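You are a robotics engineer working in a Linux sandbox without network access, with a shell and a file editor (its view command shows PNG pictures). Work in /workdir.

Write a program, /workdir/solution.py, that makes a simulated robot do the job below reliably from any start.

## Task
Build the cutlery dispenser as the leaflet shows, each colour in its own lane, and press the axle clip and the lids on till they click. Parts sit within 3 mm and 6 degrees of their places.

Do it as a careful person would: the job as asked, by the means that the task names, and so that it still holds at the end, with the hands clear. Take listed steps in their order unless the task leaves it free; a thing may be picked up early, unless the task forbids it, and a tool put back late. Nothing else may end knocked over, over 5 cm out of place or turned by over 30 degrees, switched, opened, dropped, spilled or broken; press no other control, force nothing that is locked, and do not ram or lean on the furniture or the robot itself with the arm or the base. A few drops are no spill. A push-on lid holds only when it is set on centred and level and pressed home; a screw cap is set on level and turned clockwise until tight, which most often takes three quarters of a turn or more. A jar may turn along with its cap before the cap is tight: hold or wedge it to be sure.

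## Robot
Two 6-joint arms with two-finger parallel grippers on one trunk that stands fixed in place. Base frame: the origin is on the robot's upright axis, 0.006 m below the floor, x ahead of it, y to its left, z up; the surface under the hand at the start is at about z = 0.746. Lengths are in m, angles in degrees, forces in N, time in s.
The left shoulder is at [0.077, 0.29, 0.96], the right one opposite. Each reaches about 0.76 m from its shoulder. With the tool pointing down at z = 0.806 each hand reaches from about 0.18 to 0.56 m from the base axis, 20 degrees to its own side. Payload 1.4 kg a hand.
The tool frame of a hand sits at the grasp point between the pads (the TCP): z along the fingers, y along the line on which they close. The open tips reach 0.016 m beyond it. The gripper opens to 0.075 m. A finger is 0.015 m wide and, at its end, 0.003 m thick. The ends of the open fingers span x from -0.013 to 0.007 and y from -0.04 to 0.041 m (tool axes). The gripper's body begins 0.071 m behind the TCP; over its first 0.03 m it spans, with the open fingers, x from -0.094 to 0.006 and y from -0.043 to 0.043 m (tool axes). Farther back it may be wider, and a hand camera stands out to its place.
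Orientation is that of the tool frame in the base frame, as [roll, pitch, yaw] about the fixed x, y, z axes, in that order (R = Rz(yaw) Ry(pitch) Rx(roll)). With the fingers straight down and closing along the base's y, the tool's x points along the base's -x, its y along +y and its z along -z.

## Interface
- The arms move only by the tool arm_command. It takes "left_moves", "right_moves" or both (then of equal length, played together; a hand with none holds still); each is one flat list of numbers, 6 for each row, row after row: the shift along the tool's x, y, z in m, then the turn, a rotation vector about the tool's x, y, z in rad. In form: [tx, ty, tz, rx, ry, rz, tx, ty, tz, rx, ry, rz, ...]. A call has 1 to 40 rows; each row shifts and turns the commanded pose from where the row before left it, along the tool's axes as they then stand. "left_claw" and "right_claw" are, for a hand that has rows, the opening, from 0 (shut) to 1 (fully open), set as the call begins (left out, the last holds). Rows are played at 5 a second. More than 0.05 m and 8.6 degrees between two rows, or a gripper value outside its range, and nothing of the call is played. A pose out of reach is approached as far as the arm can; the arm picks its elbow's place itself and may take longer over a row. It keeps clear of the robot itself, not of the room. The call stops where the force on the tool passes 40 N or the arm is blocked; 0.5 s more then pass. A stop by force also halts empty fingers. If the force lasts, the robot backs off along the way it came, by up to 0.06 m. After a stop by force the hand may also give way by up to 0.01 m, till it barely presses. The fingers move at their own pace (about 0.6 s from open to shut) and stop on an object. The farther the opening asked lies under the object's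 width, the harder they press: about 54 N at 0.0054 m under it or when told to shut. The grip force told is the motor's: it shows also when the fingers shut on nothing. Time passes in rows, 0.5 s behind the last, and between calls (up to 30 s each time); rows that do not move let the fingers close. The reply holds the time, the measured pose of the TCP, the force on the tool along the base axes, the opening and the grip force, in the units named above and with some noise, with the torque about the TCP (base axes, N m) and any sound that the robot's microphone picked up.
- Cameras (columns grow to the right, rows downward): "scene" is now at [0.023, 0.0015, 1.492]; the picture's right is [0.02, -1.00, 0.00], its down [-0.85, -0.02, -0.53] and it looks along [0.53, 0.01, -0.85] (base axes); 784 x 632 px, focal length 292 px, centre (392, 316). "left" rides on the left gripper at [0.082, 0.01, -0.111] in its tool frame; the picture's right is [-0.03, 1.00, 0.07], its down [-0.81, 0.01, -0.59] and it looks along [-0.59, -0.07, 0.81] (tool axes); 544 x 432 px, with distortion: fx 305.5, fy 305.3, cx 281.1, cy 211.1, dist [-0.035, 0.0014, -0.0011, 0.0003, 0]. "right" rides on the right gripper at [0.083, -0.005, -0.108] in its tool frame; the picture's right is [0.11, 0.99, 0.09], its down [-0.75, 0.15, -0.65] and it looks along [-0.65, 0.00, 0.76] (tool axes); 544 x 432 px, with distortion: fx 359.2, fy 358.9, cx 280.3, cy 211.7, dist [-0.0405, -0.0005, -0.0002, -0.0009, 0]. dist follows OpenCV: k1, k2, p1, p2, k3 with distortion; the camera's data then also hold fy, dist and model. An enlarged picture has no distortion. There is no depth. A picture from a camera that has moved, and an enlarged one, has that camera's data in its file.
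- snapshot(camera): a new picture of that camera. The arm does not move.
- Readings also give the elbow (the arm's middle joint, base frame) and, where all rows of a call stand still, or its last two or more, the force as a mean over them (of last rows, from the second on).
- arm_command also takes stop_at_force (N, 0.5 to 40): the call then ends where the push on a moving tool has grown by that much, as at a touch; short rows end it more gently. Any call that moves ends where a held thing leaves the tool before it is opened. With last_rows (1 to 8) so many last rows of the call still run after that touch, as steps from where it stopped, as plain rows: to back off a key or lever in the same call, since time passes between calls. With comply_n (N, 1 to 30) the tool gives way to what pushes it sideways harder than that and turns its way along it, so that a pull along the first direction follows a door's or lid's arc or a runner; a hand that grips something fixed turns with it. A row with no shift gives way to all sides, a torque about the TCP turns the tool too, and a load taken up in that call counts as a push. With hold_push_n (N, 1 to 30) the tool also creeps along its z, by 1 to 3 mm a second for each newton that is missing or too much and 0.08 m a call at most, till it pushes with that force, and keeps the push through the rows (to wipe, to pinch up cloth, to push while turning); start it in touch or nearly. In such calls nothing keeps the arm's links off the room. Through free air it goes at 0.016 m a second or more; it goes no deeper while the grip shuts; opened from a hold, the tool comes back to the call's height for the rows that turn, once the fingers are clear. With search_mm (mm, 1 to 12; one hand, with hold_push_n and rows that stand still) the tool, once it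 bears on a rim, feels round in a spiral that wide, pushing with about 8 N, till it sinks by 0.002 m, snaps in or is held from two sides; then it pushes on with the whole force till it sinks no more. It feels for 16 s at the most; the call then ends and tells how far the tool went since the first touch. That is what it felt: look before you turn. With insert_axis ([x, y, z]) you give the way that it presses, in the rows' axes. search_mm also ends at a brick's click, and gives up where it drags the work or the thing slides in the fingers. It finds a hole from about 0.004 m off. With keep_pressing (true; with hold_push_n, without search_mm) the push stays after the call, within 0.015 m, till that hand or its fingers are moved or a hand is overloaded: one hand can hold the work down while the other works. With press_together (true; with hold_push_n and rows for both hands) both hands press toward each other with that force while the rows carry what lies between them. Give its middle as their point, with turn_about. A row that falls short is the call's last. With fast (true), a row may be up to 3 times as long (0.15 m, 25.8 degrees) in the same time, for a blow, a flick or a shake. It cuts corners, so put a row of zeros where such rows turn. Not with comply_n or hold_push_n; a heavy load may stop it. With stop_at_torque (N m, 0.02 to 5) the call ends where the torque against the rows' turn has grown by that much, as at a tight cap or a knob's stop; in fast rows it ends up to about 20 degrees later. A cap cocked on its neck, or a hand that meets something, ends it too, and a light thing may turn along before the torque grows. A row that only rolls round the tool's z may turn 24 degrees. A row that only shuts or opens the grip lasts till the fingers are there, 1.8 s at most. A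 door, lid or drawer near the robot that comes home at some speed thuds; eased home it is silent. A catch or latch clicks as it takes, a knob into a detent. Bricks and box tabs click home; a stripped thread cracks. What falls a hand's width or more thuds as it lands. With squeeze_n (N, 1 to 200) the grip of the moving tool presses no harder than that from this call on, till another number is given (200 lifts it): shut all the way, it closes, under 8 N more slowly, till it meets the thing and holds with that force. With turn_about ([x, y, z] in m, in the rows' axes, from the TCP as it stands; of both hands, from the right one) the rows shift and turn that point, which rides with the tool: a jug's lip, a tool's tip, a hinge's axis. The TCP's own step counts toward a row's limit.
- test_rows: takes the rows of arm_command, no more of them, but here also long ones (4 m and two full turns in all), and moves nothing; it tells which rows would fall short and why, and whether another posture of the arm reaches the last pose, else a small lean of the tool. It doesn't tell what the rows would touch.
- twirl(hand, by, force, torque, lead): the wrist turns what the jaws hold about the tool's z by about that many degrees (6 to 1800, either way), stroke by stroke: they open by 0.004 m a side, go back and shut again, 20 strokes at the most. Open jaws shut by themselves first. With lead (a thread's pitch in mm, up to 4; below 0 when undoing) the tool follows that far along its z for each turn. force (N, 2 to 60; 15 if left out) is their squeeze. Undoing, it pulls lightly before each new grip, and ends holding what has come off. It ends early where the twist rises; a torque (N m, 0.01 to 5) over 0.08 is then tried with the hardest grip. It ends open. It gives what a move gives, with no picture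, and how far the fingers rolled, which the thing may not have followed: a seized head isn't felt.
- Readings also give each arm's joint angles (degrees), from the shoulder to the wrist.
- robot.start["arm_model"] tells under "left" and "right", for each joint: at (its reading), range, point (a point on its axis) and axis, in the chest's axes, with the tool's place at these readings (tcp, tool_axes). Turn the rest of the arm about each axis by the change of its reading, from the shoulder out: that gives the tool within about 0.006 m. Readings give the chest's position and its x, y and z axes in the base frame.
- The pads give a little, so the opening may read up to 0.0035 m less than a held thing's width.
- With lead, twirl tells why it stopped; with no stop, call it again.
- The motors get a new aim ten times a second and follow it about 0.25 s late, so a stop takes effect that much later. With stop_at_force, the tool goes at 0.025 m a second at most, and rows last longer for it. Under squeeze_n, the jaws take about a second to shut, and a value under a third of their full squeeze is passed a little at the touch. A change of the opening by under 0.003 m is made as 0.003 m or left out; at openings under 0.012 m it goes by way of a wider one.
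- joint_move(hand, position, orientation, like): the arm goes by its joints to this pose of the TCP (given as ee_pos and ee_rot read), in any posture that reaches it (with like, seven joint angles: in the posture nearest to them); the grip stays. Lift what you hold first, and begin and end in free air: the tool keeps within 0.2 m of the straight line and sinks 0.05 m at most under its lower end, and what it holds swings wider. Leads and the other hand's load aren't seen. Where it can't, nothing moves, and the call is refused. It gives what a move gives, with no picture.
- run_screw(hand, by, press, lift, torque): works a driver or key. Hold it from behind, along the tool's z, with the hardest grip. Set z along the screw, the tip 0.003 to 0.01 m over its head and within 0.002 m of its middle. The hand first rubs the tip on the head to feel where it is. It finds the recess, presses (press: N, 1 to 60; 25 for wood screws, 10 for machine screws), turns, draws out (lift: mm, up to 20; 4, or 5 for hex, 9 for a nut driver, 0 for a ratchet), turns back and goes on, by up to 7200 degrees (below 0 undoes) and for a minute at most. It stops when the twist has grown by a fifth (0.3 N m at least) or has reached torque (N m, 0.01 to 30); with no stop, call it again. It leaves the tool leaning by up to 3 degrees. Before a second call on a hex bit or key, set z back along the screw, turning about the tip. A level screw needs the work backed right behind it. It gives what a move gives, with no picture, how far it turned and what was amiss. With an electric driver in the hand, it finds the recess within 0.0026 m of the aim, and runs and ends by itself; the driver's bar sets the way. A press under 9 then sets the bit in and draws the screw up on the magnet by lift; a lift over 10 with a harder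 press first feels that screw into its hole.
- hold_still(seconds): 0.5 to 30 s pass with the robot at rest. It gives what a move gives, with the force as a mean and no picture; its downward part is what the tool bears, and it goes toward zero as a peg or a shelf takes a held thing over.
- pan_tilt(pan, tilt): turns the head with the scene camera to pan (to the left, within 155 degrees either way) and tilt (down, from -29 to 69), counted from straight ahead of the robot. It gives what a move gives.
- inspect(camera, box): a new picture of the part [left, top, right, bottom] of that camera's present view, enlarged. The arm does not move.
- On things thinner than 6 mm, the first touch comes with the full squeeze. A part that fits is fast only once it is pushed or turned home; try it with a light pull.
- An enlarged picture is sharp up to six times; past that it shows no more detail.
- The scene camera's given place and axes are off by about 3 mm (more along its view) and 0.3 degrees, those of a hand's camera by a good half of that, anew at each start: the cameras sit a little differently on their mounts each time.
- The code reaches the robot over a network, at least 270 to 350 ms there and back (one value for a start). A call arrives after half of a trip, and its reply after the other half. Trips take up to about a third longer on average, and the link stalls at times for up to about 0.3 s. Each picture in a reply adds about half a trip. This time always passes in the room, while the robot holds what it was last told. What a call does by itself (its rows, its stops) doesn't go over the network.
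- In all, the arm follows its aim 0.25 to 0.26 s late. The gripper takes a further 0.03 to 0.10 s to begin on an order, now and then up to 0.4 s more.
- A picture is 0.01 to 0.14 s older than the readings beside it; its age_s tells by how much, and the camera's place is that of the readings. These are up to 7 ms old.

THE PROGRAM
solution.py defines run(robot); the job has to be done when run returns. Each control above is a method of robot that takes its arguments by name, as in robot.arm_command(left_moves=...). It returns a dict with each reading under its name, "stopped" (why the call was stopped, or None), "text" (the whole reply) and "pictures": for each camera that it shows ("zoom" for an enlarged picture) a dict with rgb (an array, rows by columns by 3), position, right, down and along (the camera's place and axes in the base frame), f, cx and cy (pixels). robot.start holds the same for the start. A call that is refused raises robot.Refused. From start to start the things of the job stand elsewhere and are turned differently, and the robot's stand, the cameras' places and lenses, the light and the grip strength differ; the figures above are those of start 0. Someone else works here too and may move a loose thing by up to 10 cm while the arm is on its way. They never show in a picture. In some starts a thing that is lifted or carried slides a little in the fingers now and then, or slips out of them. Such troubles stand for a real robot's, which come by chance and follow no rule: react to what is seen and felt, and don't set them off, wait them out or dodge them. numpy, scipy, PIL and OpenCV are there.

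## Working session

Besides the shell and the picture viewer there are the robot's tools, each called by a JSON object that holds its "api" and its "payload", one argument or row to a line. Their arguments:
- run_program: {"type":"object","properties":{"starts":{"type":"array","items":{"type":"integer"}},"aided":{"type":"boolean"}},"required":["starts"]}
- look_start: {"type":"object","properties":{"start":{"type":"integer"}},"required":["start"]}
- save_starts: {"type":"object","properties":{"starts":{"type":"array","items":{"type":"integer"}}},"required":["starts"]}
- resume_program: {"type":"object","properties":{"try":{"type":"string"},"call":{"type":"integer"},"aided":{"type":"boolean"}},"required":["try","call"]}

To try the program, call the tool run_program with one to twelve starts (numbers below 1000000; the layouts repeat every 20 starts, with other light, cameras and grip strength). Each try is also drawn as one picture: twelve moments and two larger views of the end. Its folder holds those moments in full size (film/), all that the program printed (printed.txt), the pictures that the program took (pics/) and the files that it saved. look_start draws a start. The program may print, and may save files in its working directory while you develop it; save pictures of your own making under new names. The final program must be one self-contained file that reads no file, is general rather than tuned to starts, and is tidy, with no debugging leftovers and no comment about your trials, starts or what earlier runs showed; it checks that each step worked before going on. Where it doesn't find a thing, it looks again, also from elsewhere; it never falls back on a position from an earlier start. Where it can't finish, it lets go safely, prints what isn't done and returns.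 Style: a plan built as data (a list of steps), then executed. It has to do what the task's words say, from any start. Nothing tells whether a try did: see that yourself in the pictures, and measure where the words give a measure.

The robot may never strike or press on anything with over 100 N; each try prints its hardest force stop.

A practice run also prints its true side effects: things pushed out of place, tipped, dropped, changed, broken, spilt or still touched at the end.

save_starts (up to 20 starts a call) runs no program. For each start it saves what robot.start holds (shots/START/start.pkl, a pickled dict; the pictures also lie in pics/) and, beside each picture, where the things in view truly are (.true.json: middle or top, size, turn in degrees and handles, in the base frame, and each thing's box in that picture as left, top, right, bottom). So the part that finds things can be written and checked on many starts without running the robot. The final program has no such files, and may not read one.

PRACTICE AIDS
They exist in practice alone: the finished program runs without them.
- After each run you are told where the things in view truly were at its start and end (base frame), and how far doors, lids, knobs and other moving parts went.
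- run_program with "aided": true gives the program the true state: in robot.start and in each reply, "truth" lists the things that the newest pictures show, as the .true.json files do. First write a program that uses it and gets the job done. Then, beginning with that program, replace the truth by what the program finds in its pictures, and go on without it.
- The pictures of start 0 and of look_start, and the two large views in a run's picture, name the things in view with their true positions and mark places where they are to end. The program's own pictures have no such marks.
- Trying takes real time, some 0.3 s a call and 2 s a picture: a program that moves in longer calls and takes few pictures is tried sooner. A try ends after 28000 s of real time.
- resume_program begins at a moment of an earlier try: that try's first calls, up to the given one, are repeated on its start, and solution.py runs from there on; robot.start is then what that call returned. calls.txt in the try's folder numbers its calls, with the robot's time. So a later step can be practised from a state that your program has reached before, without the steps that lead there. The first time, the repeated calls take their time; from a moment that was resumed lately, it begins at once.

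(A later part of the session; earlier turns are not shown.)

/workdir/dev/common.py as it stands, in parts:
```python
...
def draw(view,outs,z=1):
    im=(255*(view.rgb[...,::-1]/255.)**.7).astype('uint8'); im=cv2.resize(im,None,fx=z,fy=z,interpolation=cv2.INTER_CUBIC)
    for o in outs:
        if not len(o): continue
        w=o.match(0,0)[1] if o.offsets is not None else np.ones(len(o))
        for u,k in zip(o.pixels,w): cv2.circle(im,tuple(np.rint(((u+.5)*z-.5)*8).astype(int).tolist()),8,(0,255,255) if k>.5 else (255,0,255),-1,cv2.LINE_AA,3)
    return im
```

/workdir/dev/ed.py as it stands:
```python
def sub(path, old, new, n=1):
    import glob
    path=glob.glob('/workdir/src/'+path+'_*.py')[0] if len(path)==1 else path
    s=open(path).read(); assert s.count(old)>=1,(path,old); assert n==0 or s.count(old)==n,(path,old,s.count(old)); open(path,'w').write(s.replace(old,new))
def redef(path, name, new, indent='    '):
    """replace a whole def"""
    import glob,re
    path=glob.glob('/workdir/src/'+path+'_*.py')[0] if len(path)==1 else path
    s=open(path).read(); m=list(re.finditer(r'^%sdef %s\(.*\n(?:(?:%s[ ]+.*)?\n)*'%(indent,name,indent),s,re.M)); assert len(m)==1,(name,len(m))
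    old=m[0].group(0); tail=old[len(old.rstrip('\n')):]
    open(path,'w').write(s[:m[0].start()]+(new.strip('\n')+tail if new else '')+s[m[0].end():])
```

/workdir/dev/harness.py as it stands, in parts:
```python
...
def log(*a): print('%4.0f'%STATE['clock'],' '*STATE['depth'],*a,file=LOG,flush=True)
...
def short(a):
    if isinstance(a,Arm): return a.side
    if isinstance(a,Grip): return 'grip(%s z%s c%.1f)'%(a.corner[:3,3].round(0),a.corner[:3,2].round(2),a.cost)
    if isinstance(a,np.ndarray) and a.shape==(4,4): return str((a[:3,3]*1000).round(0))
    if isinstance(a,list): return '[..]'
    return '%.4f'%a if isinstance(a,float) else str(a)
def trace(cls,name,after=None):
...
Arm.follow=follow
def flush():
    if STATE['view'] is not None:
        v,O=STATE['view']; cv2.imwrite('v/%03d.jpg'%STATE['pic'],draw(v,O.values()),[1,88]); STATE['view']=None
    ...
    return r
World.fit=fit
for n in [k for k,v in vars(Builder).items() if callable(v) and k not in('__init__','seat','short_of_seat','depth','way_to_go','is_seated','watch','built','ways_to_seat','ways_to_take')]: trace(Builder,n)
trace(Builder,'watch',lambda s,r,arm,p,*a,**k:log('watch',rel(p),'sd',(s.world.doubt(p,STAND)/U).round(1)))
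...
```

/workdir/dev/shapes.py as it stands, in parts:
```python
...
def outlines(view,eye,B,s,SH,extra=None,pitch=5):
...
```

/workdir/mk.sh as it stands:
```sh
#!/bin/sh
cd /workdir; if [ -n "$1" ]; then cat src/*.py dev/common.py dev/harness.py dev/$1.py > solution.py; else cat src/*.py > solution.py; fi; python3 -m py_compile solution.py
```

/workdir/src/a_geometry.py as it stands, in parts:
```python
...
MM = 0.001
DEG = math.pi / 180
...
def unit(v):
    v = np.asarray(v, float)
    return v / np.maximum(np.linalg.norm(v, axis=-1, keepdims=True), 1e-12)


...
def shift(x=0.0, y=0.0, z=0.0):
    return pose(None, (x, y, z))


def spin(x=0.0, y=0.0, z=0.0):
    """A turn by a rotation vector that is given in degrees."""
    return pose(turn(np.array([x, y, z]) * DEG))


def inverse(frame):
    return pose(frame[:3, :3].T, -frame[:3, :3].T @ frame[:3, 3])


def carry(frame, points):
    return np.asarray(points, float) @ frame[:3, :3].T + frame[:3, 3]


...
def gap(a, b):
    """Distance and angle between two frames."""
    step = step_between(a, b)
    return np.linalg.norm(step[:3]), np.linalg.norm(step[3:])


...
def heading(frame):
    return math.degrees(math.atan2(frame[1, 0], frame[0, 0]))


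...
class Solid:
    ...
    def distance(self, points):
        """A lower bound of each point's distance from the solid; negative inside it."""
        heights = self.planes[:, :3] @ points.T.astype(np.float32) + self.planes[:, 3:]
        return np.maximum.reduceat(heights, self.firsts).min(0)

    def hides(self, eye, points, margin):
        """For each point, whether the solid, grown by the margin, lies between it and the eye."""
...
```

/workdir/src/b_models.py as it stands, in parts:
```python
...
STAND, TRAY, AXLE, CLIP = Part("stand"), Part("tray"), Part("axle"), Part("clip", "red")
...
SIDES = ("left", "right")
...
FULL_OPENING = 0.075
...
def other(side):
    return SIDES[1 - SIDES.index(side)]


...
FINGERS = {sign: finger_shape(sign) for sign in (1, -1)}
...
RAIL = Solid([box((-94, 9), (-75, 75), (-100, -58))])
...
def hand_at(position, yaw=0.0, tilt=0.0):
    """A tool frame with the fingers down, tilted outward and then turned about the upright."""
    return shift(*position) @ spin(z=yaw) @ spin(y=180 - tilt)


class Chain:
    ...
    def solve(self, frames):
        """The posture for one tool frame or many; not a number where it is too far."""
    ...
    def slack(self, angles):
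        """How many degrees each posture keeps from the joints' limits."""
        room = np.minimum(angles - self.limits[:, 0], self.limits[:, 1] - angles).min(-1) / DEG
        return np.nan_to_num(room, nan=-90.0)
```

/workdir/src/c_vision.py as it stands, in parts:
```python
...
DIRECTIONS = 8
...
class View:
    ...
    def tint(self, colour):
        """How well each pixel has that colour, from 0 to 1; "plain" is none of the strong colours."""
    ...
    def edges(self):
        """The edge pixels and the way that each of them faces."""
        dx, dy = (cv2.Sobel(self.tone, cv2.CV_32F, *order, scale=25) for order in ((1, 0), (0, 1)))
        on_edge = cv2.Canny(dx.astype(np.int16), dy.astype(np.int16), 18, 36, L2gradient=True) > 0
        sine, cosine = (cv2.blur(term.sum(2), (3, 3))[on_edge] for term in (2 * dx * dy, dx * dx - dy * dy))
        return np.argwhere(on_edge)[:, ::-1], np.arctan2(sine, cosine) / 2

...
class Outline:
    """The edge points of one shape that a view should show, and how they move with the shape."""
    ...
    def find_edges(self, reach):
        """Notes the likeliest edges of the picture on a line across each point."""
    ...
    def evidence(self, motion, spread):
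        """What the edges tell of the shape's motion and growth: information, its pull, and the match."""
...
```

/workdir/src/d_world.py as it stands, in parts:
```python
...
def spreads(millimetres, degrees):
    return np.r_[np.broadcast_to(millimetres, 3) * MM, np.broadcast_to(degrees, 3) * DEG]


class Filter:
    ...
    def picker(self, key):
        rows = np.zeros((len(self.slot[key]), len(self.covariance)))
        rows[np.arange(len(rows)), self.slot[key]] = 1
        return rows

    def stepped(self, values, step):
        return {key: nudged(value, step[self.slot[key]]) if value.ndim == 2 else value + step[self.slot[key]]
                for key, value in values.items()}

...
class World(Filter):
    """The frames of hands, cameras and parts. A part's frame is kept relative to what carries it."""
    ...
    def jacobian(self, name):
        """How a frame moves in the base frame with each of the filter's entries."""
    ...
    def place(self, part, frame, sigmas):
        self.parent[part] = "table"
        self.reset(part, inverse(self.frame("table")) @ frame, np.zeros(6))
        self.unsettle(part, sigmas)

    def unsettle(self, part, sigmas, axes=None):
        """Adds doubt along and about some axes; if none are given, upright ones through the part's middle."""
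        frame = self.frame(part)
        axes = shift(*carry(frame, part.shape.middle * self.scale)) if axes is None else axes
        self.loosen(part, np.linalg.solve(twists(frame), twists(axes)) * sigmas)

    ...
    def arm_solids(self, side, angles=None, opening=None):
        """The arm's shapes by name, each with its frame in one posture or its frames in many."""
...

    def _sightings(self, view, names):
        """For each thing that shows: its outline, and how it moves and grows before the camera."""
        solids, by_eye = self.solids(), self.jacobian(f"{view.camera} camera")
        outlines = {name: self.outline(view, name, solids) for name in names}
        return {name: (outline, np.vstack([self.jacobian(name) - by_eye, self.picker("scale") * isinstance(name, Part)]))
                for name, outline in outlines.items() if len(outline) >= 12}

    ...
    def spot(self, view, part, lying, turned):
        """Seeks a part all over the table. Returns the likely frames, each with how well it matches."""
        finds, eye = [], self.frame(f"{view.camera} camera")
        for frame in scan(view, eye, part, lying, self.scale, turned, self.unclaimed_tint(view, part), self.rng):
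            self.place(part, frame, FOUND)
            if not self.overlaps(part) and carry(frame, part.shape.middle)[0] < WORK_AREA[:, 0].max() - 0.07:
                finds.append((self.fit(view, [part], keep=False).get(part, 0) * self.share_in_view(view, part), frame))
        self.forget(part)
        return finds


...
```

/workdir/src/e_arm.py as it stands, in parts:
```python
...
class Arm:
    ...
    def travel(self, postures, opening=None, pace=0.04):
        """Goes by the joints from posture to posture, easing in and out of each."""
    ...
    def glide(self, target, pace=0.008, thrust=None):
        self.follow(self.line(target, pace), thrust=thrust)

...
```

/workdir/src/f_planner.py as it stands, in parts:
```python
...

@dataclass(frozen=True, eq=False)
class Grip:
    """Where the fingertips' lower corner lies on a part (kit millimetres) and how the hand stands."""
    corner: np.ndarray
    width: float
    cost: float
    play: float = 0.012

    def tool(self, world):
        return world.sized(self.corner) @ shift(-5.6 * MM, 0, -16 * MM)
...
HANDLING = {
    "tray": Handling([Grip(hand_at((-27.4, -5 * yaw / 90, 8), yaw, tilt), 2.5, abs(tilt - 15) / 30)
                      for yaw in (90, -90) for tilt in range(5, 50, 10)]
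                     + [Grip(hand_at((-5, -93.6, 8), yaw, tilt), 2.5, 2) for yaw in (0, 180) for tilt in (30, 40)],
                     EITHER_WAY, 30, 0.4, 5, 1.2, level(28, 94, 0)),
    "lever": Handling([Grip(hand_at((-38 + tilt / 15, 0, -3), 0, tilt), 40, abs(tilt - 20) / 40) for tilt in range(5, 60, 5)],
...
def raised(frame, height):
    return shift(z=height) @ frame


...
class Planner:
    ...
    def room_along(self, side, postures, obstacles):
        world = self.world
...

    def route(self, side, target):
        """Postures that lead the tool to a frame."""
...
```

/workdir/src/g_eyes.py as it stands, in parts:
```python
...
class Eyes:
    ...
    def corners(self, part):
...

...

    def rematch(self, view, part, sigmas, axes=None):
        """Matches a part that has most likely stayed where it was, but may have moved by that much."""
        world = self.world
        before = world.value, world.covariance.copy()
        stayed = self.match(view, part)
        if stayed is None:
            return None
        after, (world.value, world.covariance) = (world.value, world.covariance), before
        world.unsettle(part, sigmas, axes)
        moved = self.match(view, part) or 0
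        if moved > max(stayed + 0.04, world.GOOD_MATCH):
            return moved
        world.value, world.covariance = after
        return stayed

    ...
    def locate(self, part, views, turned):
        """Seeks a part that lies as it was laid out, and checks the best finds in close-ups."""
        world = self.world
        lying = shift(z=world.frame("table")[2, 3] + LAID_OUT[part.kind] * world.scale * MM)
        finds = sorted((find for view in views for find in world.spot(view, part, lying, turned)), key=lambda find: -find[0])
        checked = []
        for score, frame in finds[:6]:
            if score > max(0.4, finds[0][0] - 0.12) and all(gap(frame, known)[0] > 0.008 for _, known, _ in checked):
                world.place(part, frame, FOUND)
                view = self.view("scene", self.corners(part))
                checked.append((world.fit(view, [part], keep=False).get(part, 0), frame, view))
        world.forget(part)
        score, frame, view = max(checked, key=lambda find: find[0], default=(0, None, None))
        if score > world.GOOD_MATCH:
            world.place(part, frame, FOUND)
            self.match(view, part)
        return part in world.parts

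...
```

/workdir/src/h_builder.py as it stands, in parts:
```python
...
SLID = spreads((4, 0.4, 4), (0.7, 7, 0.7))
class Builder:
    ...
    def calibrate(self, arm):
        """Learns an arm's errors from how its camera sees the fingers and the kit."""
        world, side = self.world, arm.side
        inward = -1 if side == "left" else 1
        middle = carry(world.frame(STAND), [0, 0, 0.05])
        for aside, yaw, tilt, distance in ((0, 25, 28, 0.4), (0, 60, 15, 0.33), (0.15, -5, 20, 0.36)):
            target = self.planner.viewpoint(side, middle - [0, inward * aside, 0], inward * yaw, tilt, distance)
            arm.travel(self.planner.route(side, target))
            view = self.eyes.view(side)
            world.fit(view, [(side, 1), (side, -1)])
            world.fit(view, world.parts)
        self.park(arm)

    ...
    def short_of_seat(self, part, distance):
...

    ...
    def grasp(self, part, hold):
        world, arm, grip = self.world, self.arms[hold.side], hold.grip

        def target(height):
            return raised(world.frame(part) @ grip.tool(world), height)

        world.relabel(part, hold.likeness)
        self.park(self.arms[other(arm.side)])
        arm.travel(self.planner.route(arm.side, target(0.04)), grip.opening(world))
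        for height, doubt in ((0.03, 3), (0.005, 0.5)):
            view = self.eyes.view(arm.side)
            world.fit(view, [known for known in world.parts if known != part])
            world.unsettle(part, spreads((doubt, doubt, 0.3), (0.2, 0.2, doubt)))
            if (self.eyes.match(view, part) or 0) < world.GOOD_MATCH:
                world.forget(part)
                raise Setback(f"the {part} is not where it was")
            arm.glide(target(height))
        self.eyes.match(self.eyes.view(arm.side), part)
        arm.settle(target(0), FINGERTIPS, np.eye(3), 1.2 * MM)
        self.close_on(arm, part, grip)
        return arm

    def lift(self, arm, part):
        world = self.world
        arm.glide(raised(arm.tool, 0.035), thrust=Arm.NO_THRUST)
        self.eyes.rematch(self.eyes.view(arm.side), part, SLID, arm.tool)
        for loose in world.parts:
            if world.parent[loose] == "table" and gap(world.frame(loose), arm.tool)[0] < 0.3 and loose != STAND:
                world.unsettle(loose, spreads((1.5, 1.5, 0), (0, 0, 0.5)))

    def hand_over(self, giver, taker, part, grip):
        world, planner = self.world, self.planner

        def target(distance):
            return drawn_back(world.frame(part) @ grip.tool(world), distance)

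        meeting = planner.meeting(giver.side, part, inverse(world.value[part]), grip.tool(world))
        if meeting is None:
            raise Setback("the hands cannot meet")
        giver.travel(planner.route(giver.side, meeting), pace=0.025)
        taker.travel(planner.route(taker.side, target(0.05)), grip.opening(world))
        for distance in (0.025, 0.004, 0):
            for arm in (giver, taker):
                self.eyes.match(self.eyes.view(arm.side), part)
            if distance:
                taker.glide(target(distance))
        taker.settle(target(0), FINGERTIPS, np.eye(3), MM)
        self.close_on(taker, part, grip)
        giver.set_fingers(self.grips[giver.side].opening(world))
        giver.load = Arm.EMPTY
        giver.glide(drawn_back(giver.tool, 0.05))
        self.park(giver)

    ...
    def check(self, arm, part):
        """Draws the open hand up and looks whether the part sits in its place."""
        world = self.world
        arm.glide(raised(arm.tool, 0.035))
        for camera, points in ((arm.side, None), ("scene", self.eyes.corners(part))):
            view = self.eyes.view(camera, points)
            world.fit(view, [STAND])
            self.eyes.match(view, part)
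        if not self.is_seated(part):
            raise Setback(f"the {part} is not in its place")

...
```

View /workdir/tmp/m.jpg

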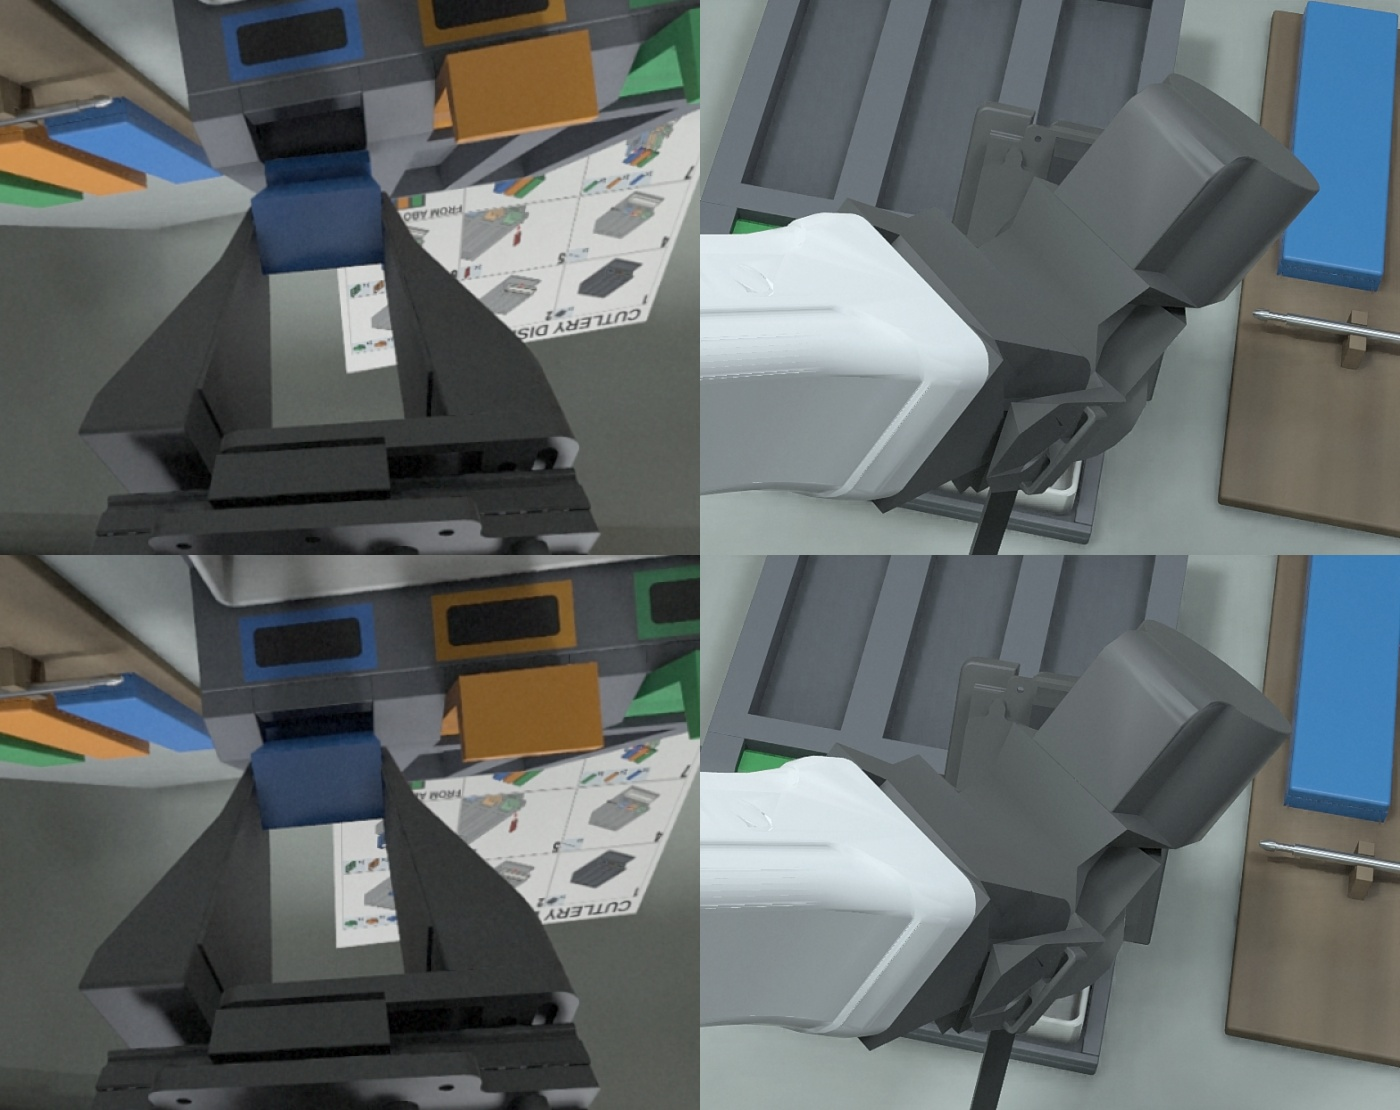

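```bash
cd /workdir && cat > /tmp/e.py <<'E'
exec(open('dev/ed.py').read())
# search over outlines of several views
redef('c','search','''
def misfit(outlines):
    """Some of one view's outline points, and a function that tells how badly they fit when they are moved."""
    view = outlines[0].view
    worth = np.cumsum(np.concatenate([outline.worth for outline in outlines]))
    count = min(len(worth), 200)
    some = np.searchsorted(worth, (np.arange(count) + 0.5) / count * worth[-1])
    pixels = np.vstack([outline.pixels for outline in outlines])[some].astype(np.float32) + 0.5
    across = np.vstack([outline.across for outline in outlines])[some].astype(np.float32)
    inset = 2 * across * np.concatenate([outline.rim for outline in outlines])[some, None]
    colours = sorted({outline.colour for outline in outlines})
    colour = np.concatenate([np.full(len(outline), colours.index(outline.colour)) for outline in outlines])[some]
    facing = np.rint(np.arctan2(across[:, 1], across[:, 0]) / math.pi * DIRECTIONS).astype(int) % DIRECTIONS
    tints, (width, height) = np.stack([view.tint(name) for name in colours]), view.size

    def look_up(maps, layer, at):
        column = np.clip(at[..., 0].astype(np.int32), 0, width - 1)
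        row = np.clip(at[..., 1].astype(np.int32), 0, height - 1)
        return maps.ravel()[(layer * height + row) * width + column]

    def miss(moves, slack):
        at = pixels + moves.reshape(len(moves), -1, 2)
        return np.minimum(look_up(view.reaches, facing, at) / slack, 1) + 0.5 * (1 - look_up(tints, colour, at - inset))

    return some, miss


def search(sightings, root, rng):
    """The step, a mix of the root's columns, that lays the outlines on edges."""
    misses, motions = [], []
    for _, group in itertools.groupby(sightings, lambda sighting: sighting.outline.view):
        group = list(group)
        some, miss = misfit([sighting.outline for sighting in group])
        motion = np.vstack([sighting.outline.motion @ (sighting.rates @ root) for sighting in group])
        misses.append(miss)
        motions.append(motion[some].reshape(2 * len(some), -1))
    motion = np.vstack(motions)
    _, sizes, axes = np.linalg.svd(motion / math.sqrt(len(motion) / 2), full_matrices=False)
    axes, sizes = axes[sizes > 0.7], sizes[sizes > 0.7]
    if not len(sizes):
        return np.zeros(len(root))
    motions = [(axes @ motion.T).astype(np.float32) for motion in motions]

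    def cost(guesses, slack):
        each = [miss(guesses.astype(np.float32) @ motion, slack) for miss, motion in zip(misses, motions)]
        return np.hstack(each).mean(1) + 0.004 * (guesses ** 2).sum(1)

    count = int(np.clip(120 * sizes[0], 300, 3000))
    guesses = np.vstack([np.zeros(len(sizes)), rng.normal(size=(count, len(sizes))) * rng.uniform(0.4, 1.4, (count, 1))])
    stride = max(0.3 * sizes[0], 2.0)
    while True:
        best = guesses[np.argsort(cost(guesses, 2.5 + 1.5 * stride))[:30]]
        if stride < 0.6:
            return root @ (best[0] @ axes)
        noise = rng.normal(size=(450, len(sizes))) * np.minimum(stride / sizes, 0.6) * rng.uniform(0.2, 1, (450, 1))
        guesses = np.vstack([best, np.repeat(best, 15, axis=0) + noise])
        stride *= 0.75
''','')
sub('c','''def misfit(outlines):''','''@dataclass
class Sighting:
    """A thing's outline in one view, and how it moves and grows there with each of the filter's entries."""
    name: object
    outline: Outline
    rates: np.ndarray


def misfit(outlines):''')
redef('d','outline','''
    def hidden(self, camera, eye, points, solids):
        """For each point, whether one of the solids lies between it and a camera at that place."""
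        covered = np.zeros(len(points), bool)
        for name, (shape, frame) in solids.items():
            if name != f"{camera} camera" and len(points):
                margin = -0.4 if isinstance(name, Part) else 1.0 if shape in FINGERS.values() else 4.0
                shape, margin = (RAIL, 0) if name == (camera, "palm") else (shape, margin)
                back = np.linalg.inv(frame)
                covered |= shape.hides(carry(back, eye[:3, 3]), carry(back, points), margin * MM)
        return covered

    def outline(self, view, name, solids):
        eye = self.frame(f"{view.camera} camera")
        others = {key: solid for key, solid in solids.items() if key != name}
        hidden = functools.partial(self.hidden, view.camera, eye, solids=others)
        if isinstance(name, Part):
            return Outline(view, eye, name.shape, self.frame(name), self.scale, name.colour, hidden)
        return Outline(view, eye, FINGERS[name[1]], self.frame(name), 1.0, "plain", hidden)
''')
redef('d','_sightings','''
    def _sightings(self, views, names):
        solids, sightings = self.solids(), []
        for view, name in itertools.product(views, names):
            outline = self.outline(view, name, solids)
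            if len(outline) >= 12:
                moves = self.jacobian(name) - self.jacobian(f"{view.camera} camera")
                sightings.append(Sighting(name, outline, np.vstack([moves, self.picker("scale") * isinstance(name, Part)])))
        return sightings
''')
redef('d','fit','''
    def fit(self, views, names, keep=True):
        """Lays these things' models on some pictures. Returns, for each that shows, how well it matches."""
        before, size = self.value, len(self.covariance)
        sightings = self._sightings(views, names)
        if not sightings:
            return {}
        variances, axes = np.linalg.eigh(self.covariance)
        step = search(sightings, axes * np.sqrt(np.abs(variances)), self.rng)
        for widths in ((4, 3), (2.5, 1.5), (1, 0.5)):
            self.value, centre = self.stepped(before, step), step
            sightings = self._sightings(views, names)
            for seen in sightings:
                seen.outline.find_edges(int(4 + 2 * widths[0]))
            for width in widths:
                information, pull, votes = np.zeros((size, size)), np.zeros(size), {}
                for seen in sightings:
                    weight, drag, score = seen.outline.evidence(seen.rates @ (step - centre), width)
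                    votes[seen.name] = votes.get(seen.name, 0) + math.sqrt(len(seen.outline)) * np.array([score, 1])
                    if score > 0.35:
                        information += seen.rates.T @ weight @ seen.rates
                        pull += seen.rates.T @ drag
                narrowed = np.linalg.solve(np.eye(size) + self.covariance @ information, self.covariance)
                step = narrowed @ (pull + information @ centre)
        scores = {name: total / count for name, (total, count) in votes.items()}
        self.value = before
        if keep and scores and max(scores.values()) > self.GOOD_MATCH:
            self.value, self.covariance = self.stepped(before, step), (narrowed + narrowed.T) / 2
        return scores
''')
sub('d','self.fit(view, [part], keep=False)','self.fit([view], [part], keep=False)')
redef('g','match','''
    def match(self, views, part):
        """How well the part's model fits the pictures, or None if it is out of sight."""
        return self.world.fit(views, [part]).get(part)
''')
sub('g','def rematch(self, view, part','def rematch(self, views, part')
sub('g','stayed = self.match(view, part)','stayed = self.match(views, part)')
sub('g','moved = self.match(view, part) or 0','moved = self.match(views, part) or 0')
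sub('g','stayed + 0.04,','stayed + 0.07,')
sub('g','world.fit(view, [part], keep=False)','world.fit([view], [part], keep=False)')
sub('g','            self.match(view, part)','            self.match([view], part)')
redef('f','viewpoint','''
    def viewpoint(self, side, points, yaw, tilt, distance, through=(), busy=()):
        """A free tool frame from which the hand's camera sees some points, about from that way and distance.

        Some things may be in the way of the look, and the other hand may need room at some more frames.
        """
        world, obstacles = self.world, self.obstacles(side)
        for tool in busy:
            solids = world.arm_solids(other(side), world.posture(other(side), tool), FULL_OPENING).values()
            obstacles += [(shape, inverse(frame)) for shape, frame in solids]
        own = world.arm_solids(side)
        screens = {name: solid for name, solid in world.solids().items() if name not in (*own, *through)}
        changes = itertools.product(range(-5, 6), range(-3, 6), range(-1, 4))
        for aside, flatter, farther in sorted(changes, key=np.linalg.norm):
            attitude = hand_at((0, 0, 0), yaw + 12 * aside, tilt + 10 * flatter)
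            seen = carry(attitude @ world.mount[side], (distance + 0.05 * farther) * unit([0, -0.3, 1]))
            tool = shift(*(points.mean(0) - seen)) @ attitude
            posture = world.posture(side, tool)
            if (world.chain[side].slack(posture) > 6
                    and world.hidden(side, tool @ world.mount[side], points, screens).mean() < 0.4
                    and self.room_along(side, posture[None], obstacles) >= self.ENOUGH):
                return tool
        return None
''')
sub('h','middle = carry(world.frame(STAND), [0, 0, 0.05])','middle = carry(world.frame(STAND), [[0, 0, 0.05]])')
sub('h','''inward * yaw, tilt, distance)
            arm.travel(self.planner.route(side, target))
            view = self.eyes.view(side)
            world.fit(view, [(side, 1), (side, -1)])
            world.fit(view, world.parts)
''','''inward * yaw, tilt, distance, world.parts)
            if target is not None:
                arm.travel(self.planner.route(side, target))
                views = [self.eyes.view(side)]
                world.fit(views, [(side, 1), (side, -1)])
                world.fit(views, world.parts)
''')
sub('h','''            view = self.eyes.view(arm.side)
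            world.fit(view, [known''','''            views = [self.eyes.view(arm.side)]
            world.fit(views, [known''')
sub('h','if (self.eyes.match(view, part) or 0)','if (self.eyes.match(views, part) or 0)')
sub('h','''            for arm in (giver, taker):
                self.eyes.match(self.eyes.view(arm.side), part)
''','''            self.eyes.rematch([self.eyes.view(side) for side in SIDES], part, SLID, giver.tool)
''')
sub('h','self.eyes.match(self.eyes.view(arm.side), part)','self.eyes.match([self.eyes.view(arm.side)], part)',0)
sub('h','''        self.eyes.rematch(self.eyes.view(arm.side), part, SLID, arm.tool)
''','')
redef('h','watch','''
    def post_lookout(self, arm, part, spare):
        """Sets the free hand where its camera sees the held part from the side."""
        world, helper, held = self.world, self.arms[other(arm.side)], inverse(self.world.value[part])
        inward = -1 if helper.side == "left" else 1
        yaw = inward * min((inward * heading(arm.tool @ spin(z=90)) + 45) % 180 - 45, 75)
        points = carry(world.frame(part), HANDLING[part.kind].leading * world.scale * MM)
        busy = [raised(self.short_of_seat(part, spare), height) @ held for height in (0, 0.035)]
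        target = self.planner.viewpoint(helper.side, points, yaw, 35, 0.25, [part], busy)
        if target is not None:
            helper.travel(self.planner.route(helper.side, target), FULL_OPENING)

    def look_at_work(self, part):
        """Pictures of a part from all cameras, each camera placed by what is already built."""
        world = self.world
        views = [self.eyes.view(camera, None if camera in SIDES else self.eyes.corners(part)) for camera in (*SIDES, "scene")]
        world.unsettle(STAND, spreads((0.3, 0.3, 0.05), (0.01, 0.01, 0.05)))
        world.fit(views, [known for known in world.parts if STAND in (known, world.parent[known]) and known != part])
        return views

    def watch(self, arm, part):
        """Looks at the held part, which may have slid in the fingers, and at where it is to go."""
        self.world.unsettle(part, SLID / 15, arm.tool)
        self.eyes.rematch(self.look_at_work(part), part, SLID, arm.tool)
''')
sub('h','''pace=0.025)
        for _ in range(4):''','''pace=0.025)
        self.post_lookout(arm, part, spare)
        for _ in range(4):''')
sub('h','''        world = self.world
        arm.glide(raised(arm.tool, 0.035))
        for camera, points in ((arm.side, None), ("scene", self.eyes.corners(part))):
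            view = self.eyes.view(camera, points)
            world.fit(view, [STAND])
            self.eyes.match(view, part)
''','''        arm.glide(raised(arm.tool, 0.035))
        self.eyes.match(self.look_at_work(part), part)
''')
sub('h','''        view = self.eyes.view(side)
        world.fit(view, [known for known in world.parts if known != part])
        self.eyes.match(view, part)
''','''        self.eyes.match(self.look_at_work(part), part)
''')
h='dev/harness.py'
s=open(h).read()
a=s.index('def flush():'); b=s.index('World.fit=fit')
s=s[:a]+'''OPEN={}
def flush(keep=0):
    for n in sorted(OPEN)[:max(len(OPEN)-keep,0)]:
        v,O=OPEN.pop(n); cv2.imwrite('v/%03d.jpg'%n,draw(v,O.values()),[1,88])
def a_view(s,v,*a,**k):
    flush(3); STATE['pic']+=1; v.n=STATE['pic']; OPEN[v.n]=v,{}
    pickle.dump((v.camera,v.given,v.focal,v.centre,cv2.imencode('.png',v.rgb,[16,1])[1]),open('v/%03d.view'%v.n,'wb'))
_fit=World.fit
def fit(s,views,names,keep=True):
    if not keep: return _fit(s,views,names,keep)
    view=views[0]; view.k=getattr(view,'k',-1)+1; pickle.dump((names,s),open('v/%03d_%d.pkl'%(view.n,view.k),'wb'))
    cam=view.camera+' camera'; before={n:inverse(s.frame(cam))@s.frame(n) for n in names}
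    r=_fit(s,views,names,keep); t=[]; S=STATE['sight']
    for n,sc in r.items():
        d,a=gap(before[n],inverse(s.frame(cam))@s.frame(n))
        t.append('%s %.2f'%(str(n)[:9],sc)+(' (%s) d%.1f a%.1f'%(' '.join('%s%.2f/%d'%(x.outline.view.camera[0],x.outline.match(0,.5)[1].mean(),len(x.outline)) for x in S if x.name==n),d/MM,a/DEG) if not t else ''))
    if r:
        for x in S:
            if x.outline.view.n in OPEN: OPEN[x.outline.view.n][1][x.name]=x.outline
    if t: log('fit #%d'%view.n,', '.join(t[:3]))
    return r
trace(World,'_sightings',lambda s,r,*a:STATE.update(sight=r))
'''+s[b:]
s=s.replace("    if isinstance(a,Grip)","    if isinstance(a,Hold): return '%s %.1f %s'%(a.side,a.cost,short(a.grip))\n    if isinstance(a,Grip)").replace("'watch','built'","'watch','look_at_work','guide'")
open(h,'w').write(s)
E
python3 /tmp/e.py && grep -n "fit(view,\|match(view," src/*; python3 -m pyflakes --version; ./mk.sh try1
```

```text
python3.13: No module named pyflakes
```

{"api": "run_program", "payload": {
  "starts": [22,27],
  "aided": true
}}

```text
start 22: the program ran to its end; ended at 126 s after 62 calls; force stops 0; side effects: the hand isn't clear of dispenser tray; picture: runs/019_start22/film.png
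truly, at the start (base frame, m): dispenser stand middle [0.554, 0.014, 0.772], turned -81.0 degrees; catch tray middle [0.342, -0.284, 0.752], turned 87.0 degrees; green lever middle [0.356, 0.379, 0.758], turned -100.0 degrees; green magazine middle [0.535, 0.222, 0.798], turned -60.0 degrees; orange lever middle [0.375, 0.195, 0.758], turned -84.0 degrees; orange magazine middle [0.517, 0.383, 0.798], turned -74.0 degrees; blue lever middle [0.365, 0.255, 0.758], turned -74.0 degrees; blue magazine middle [0.523, 0.303, 0.798], turned -70.0 degrees; lever axle middle [0.408, -0.317, 0.758], turned 177.0 degrees; green magazine lid middle [0.547, -0.323, 0.749], turned -84.0 degrees; orange magazine lid middle [0.536, -0.247, 0.749], turned 99.0 degrees; blue magazine lid middle [0.543, -0.415, 0.749], turned 89.0 degrees; axle clip middle [0.337, -0.405, 0.763], turned 97.0 degrees; axle board middle [0.474, -0.32, 0.746], turned -93.0 degrees; magazine board middle [0.479, 0.29, 0.74], turned -84.0 degrees
truly, at the end (base frame, m): dispenser stand middle [0.554, 0.014, 0.772], turned -81.0 degrees; catch tray middle [0.441, -0.013, 0.751], turned -81.0 degrees; green lever middle [0.356, 0.379, 0.758], turned -100.0 degrees; green magazine middle [0.535, 0.222, 0.798], turned -60.0 degrees; orange lever middle [0.375, 0.195, 0.758], turned -84.0 degrees; orange magazine middle [0.517, 0.383, 0.798], turned -74.0 degrees; blue lever middle [0.365, 0.255, 0.758], turned -74.0 degrees; blue magazine middle [0.523, 0.303, 0.798], turned -70.0 degrees; lever axle middle [0.408, -0.317, 0.758], turned 177.0 degrees; green magazine lid middle [0.547, -0.323, 0.749], turned -84.0 degrees; orange magazine lid middle [0.536, -0.247, 0.749], turned 99.0 degrees; blue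 magazine lid middle [0.543, -0.415, 0.749], turned 89.0 degrees; axle board middle [0.474, -0.32, 0.746], turned -93.0 degrees; magazine board middle [0.479, 0.29, 0.74], turned -84.0 degrees; cutlery dispenser leaflet middle [0.858, -0.103, 0.864], turned -102.0 degrees
the tray is not in its place

start 27: the program ran to its end; ended at 582 s after 320 calls; force stops 0; side effects: none; picture: runs/019_start27/film.png
truly, at the start (base frame, m): dispenser stand middle [0.55, -0.039, 0.787], turned -103.0 degrees; catch tray middle [0.419, -0.266, 0.769], turned 78.0 degrees; green lever middle [0.393, 0.201, 0.774], turned -66.0 degrees; green magazine middle [0.561, 0.381, 0.81], turned 105.0 degrees; orange lever middle [0.379, 0.279, 0.774], turned -69.0 degrees; orange magazine middle [0.563, 0.225, 0.81], turned 115.0 degrees; blue lever middle [0.375, 0.342, 0.774], turned -72.0 degrees; blue magazine middle [0.556, 0.311, 0.81], turned 99.0 degrees; lever axle middle [0.473, -0.305, 0.774], turned 168.0 degrees; green magazine lid middle [0.581, -0.39, 0.766], turned 78.0 degrees; orange magazine lid middle [0.591, -0.318, 0.766], turned 73.0 degrees; blue magazine lid middle [0.608, -0.253, 0.766], turned 78.0 degrees; axle clip middle [0.393, -0.388, 0.778], turned 78.0 degrees; magazine board middle [0.498, 0.288, 0.758], turned -79.0 degrees; axle board middle [0.531, -0.318, 0.763], turned -102.0 degrees
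truly, at the end (base frame, m): dispenser stand middle [0.551, -0.039, 0.787], turned -103.0 degrees; catch tray middle [0.444, -0.025, 0.768], turned -103.0 degrees; green lever middle [0.494, 0.028, 0.819], turned -103.0 degrees; green magazine middle [0.564, 0.385, 0.81], turned 103.0 degrees; orange lever middle [0.48, -0.032, 0.819], turned -102.0 degrees; orange magazine middle [0.567, 0.199, 0.81], turned 157.0 degrees; blue lever middle [0.467, -0.092, 0.819], turned -103.0 degrees; blue magazine middle [0.557, 0.315, 0.81], turned 98.0 degrees; lever axle middle [0.496, -0.035, 0.811], turned 167.0 degrees; green magazine lid middle [0.58, -0.39, 0.766], turned 78.0 degrees; orange magazine lid middle [0.591, -0.318, 0.766], turned 73.0 degrees; blue magazine lid middle [0.607, -0.253, 0.766], turned 78.0 degrees; axle clip middle [0.6, 0.07, 0.753], turned -144.0 degrees; magazine board middle [0.498, 0.294, 0.758], turned -81.0 degrees; cutlery dispenser leaflet middle [0.901, 0.002, 0.883], turned -112.0 degrees; axle board middle [0.53, -0.318, 0.763], turned -102.0 degrees
the clip is not in its place
```

```bash
cd /workdir && ./lg 019_start22 96 130 'settled|line_up' | cut -c1-150; ./lg 019_start27 0 600 | grep -E "CHECKP|SEATED|SETB|TEXT"
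```

```text
 102 mv r 43 F [-4 -2 1] [-2.3 -1.8 19.6 -0.3 0.5 -0.2]
 102 post_lookout right tray 0.0000
 110 mv l 25 F [0 0 2] 
 110 fit #28 stand 0.82 (l0.80/403 r0.82/236 s0.84/299) d1.7 a0.2
 110 fit #28 tray 0.84 (l0.83/155 r0.86/111 s0.88/44) d0.9 a0.7
 110 fit #28 tray 0.84 (l0.83/155 r0.86/111 s0.88/45) d1.0 a0.8
 110 watch [-2.1 -1 21.2 -0.7 0.9 0] sd [0.4 0.3 0.4 0.2 0.4 0.2]
 114 mv r 3 F [-1 0 2] [-0.4 0 8.8 -0.3 0.2 0.1]
 114 fit #31 stand 0.82 (l0.81/372 r0.79/262 s0.82/306) d0.1 a0.0
 114 fit #31 tray 0.83 (l0.83/151 r0.86/112 s0.89/33) d0.2 a0.1
 114 fit #31 tray 0.83 (l0.83/151 r0.87/111 s0.89/33) d0.2 a0.2
 114 watch [0.2 0.1 9.3 -0.4 0.2 0.1] sd [0.3 0.3 0.3 0.2 0.3 0.2]
 118 mv r 2 T0 F [0 1 0] [-0.6 0.4 3.8 0.1 -0.1 0.1]
 119 mv r 1 T0 F [-2 -1 1] [1.9 1.7 0.8 0.2 -0.3 0.1]
 119 slide_in right tray 0.0000
 120 mv r 1 T0 F [-1 0 2] [1.7 1.8 0 0.3 -0.4 0]
 120 let_go right stand
 122 fingers (np.float64(0.014581027026272526),) 0.0146 0.0
 122 check right tray
 124 mv r 5 F [0 0 -2] 
 124 fit #34 stand 0.81 (l0.79/476 r0.79/454 s0.86/320) d0.1 a0.0
 124 fit #34 tray 0.79 (l0.77/118 r0.86/112 s0.89/38) d0.7 a0.7
 124 SEATED tray False [2.2 1.3 -0.6 -0.2 -0.8 -0.1] true [2.4 0.9 1.3 0 0 0]
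 124 SETBACK the tray is not in its place
 124 CHECKPOINT end call 62
 74 CHECKPOINT put_in_tray call 36
 150 SEATED tray True [-1.5 -1.3 0.4 -0.2 0.7 -0.2] true [0.1 -1.5 0.8 0 0 0]
 150 CHECKPOINT put_in_green lever call 79
 219 SEATED green lever True [-0.2 -0.4 0.1 -0.2 -0.2 -0.7] true [-0.2 -1 0.2 0 0 0]
 219 CHECKPOINT put_in_orange lever call 121
 290 SEATED orange lever True [-0.5 -0.3 0.2 0 -0.2 0.4] true [0.8 -0.7 0.2 0 0 1]
 290 CHECKPOINT put_in_blue lever call 162
 367 SEATED blue lever True [0.3 0.3 -0.3 0 -0.1 -0.3] true [0.7 -0.2 0.3 0 0 0]
 367 CHECKPOINT thread_axle call 203
 460 CHECKPOINT push_home_axle call 254
 508 SEATED axle True [-0.4 -0.5 -0.4 -0.4 0.5 -0.4] true [-0.1 0.2 -0.2 0 0.2 0]
 508 CHECKPOINT snap_on_clip call 280
 580 SEATED clip False [1.2 1.1 6.4 0.3 -0.9 -0.1] true [77.6 22.5 -68.4 0 0 -41]
 580 SETBACK the clip is not in its place
 580 CHECKPOINT end call 320
```

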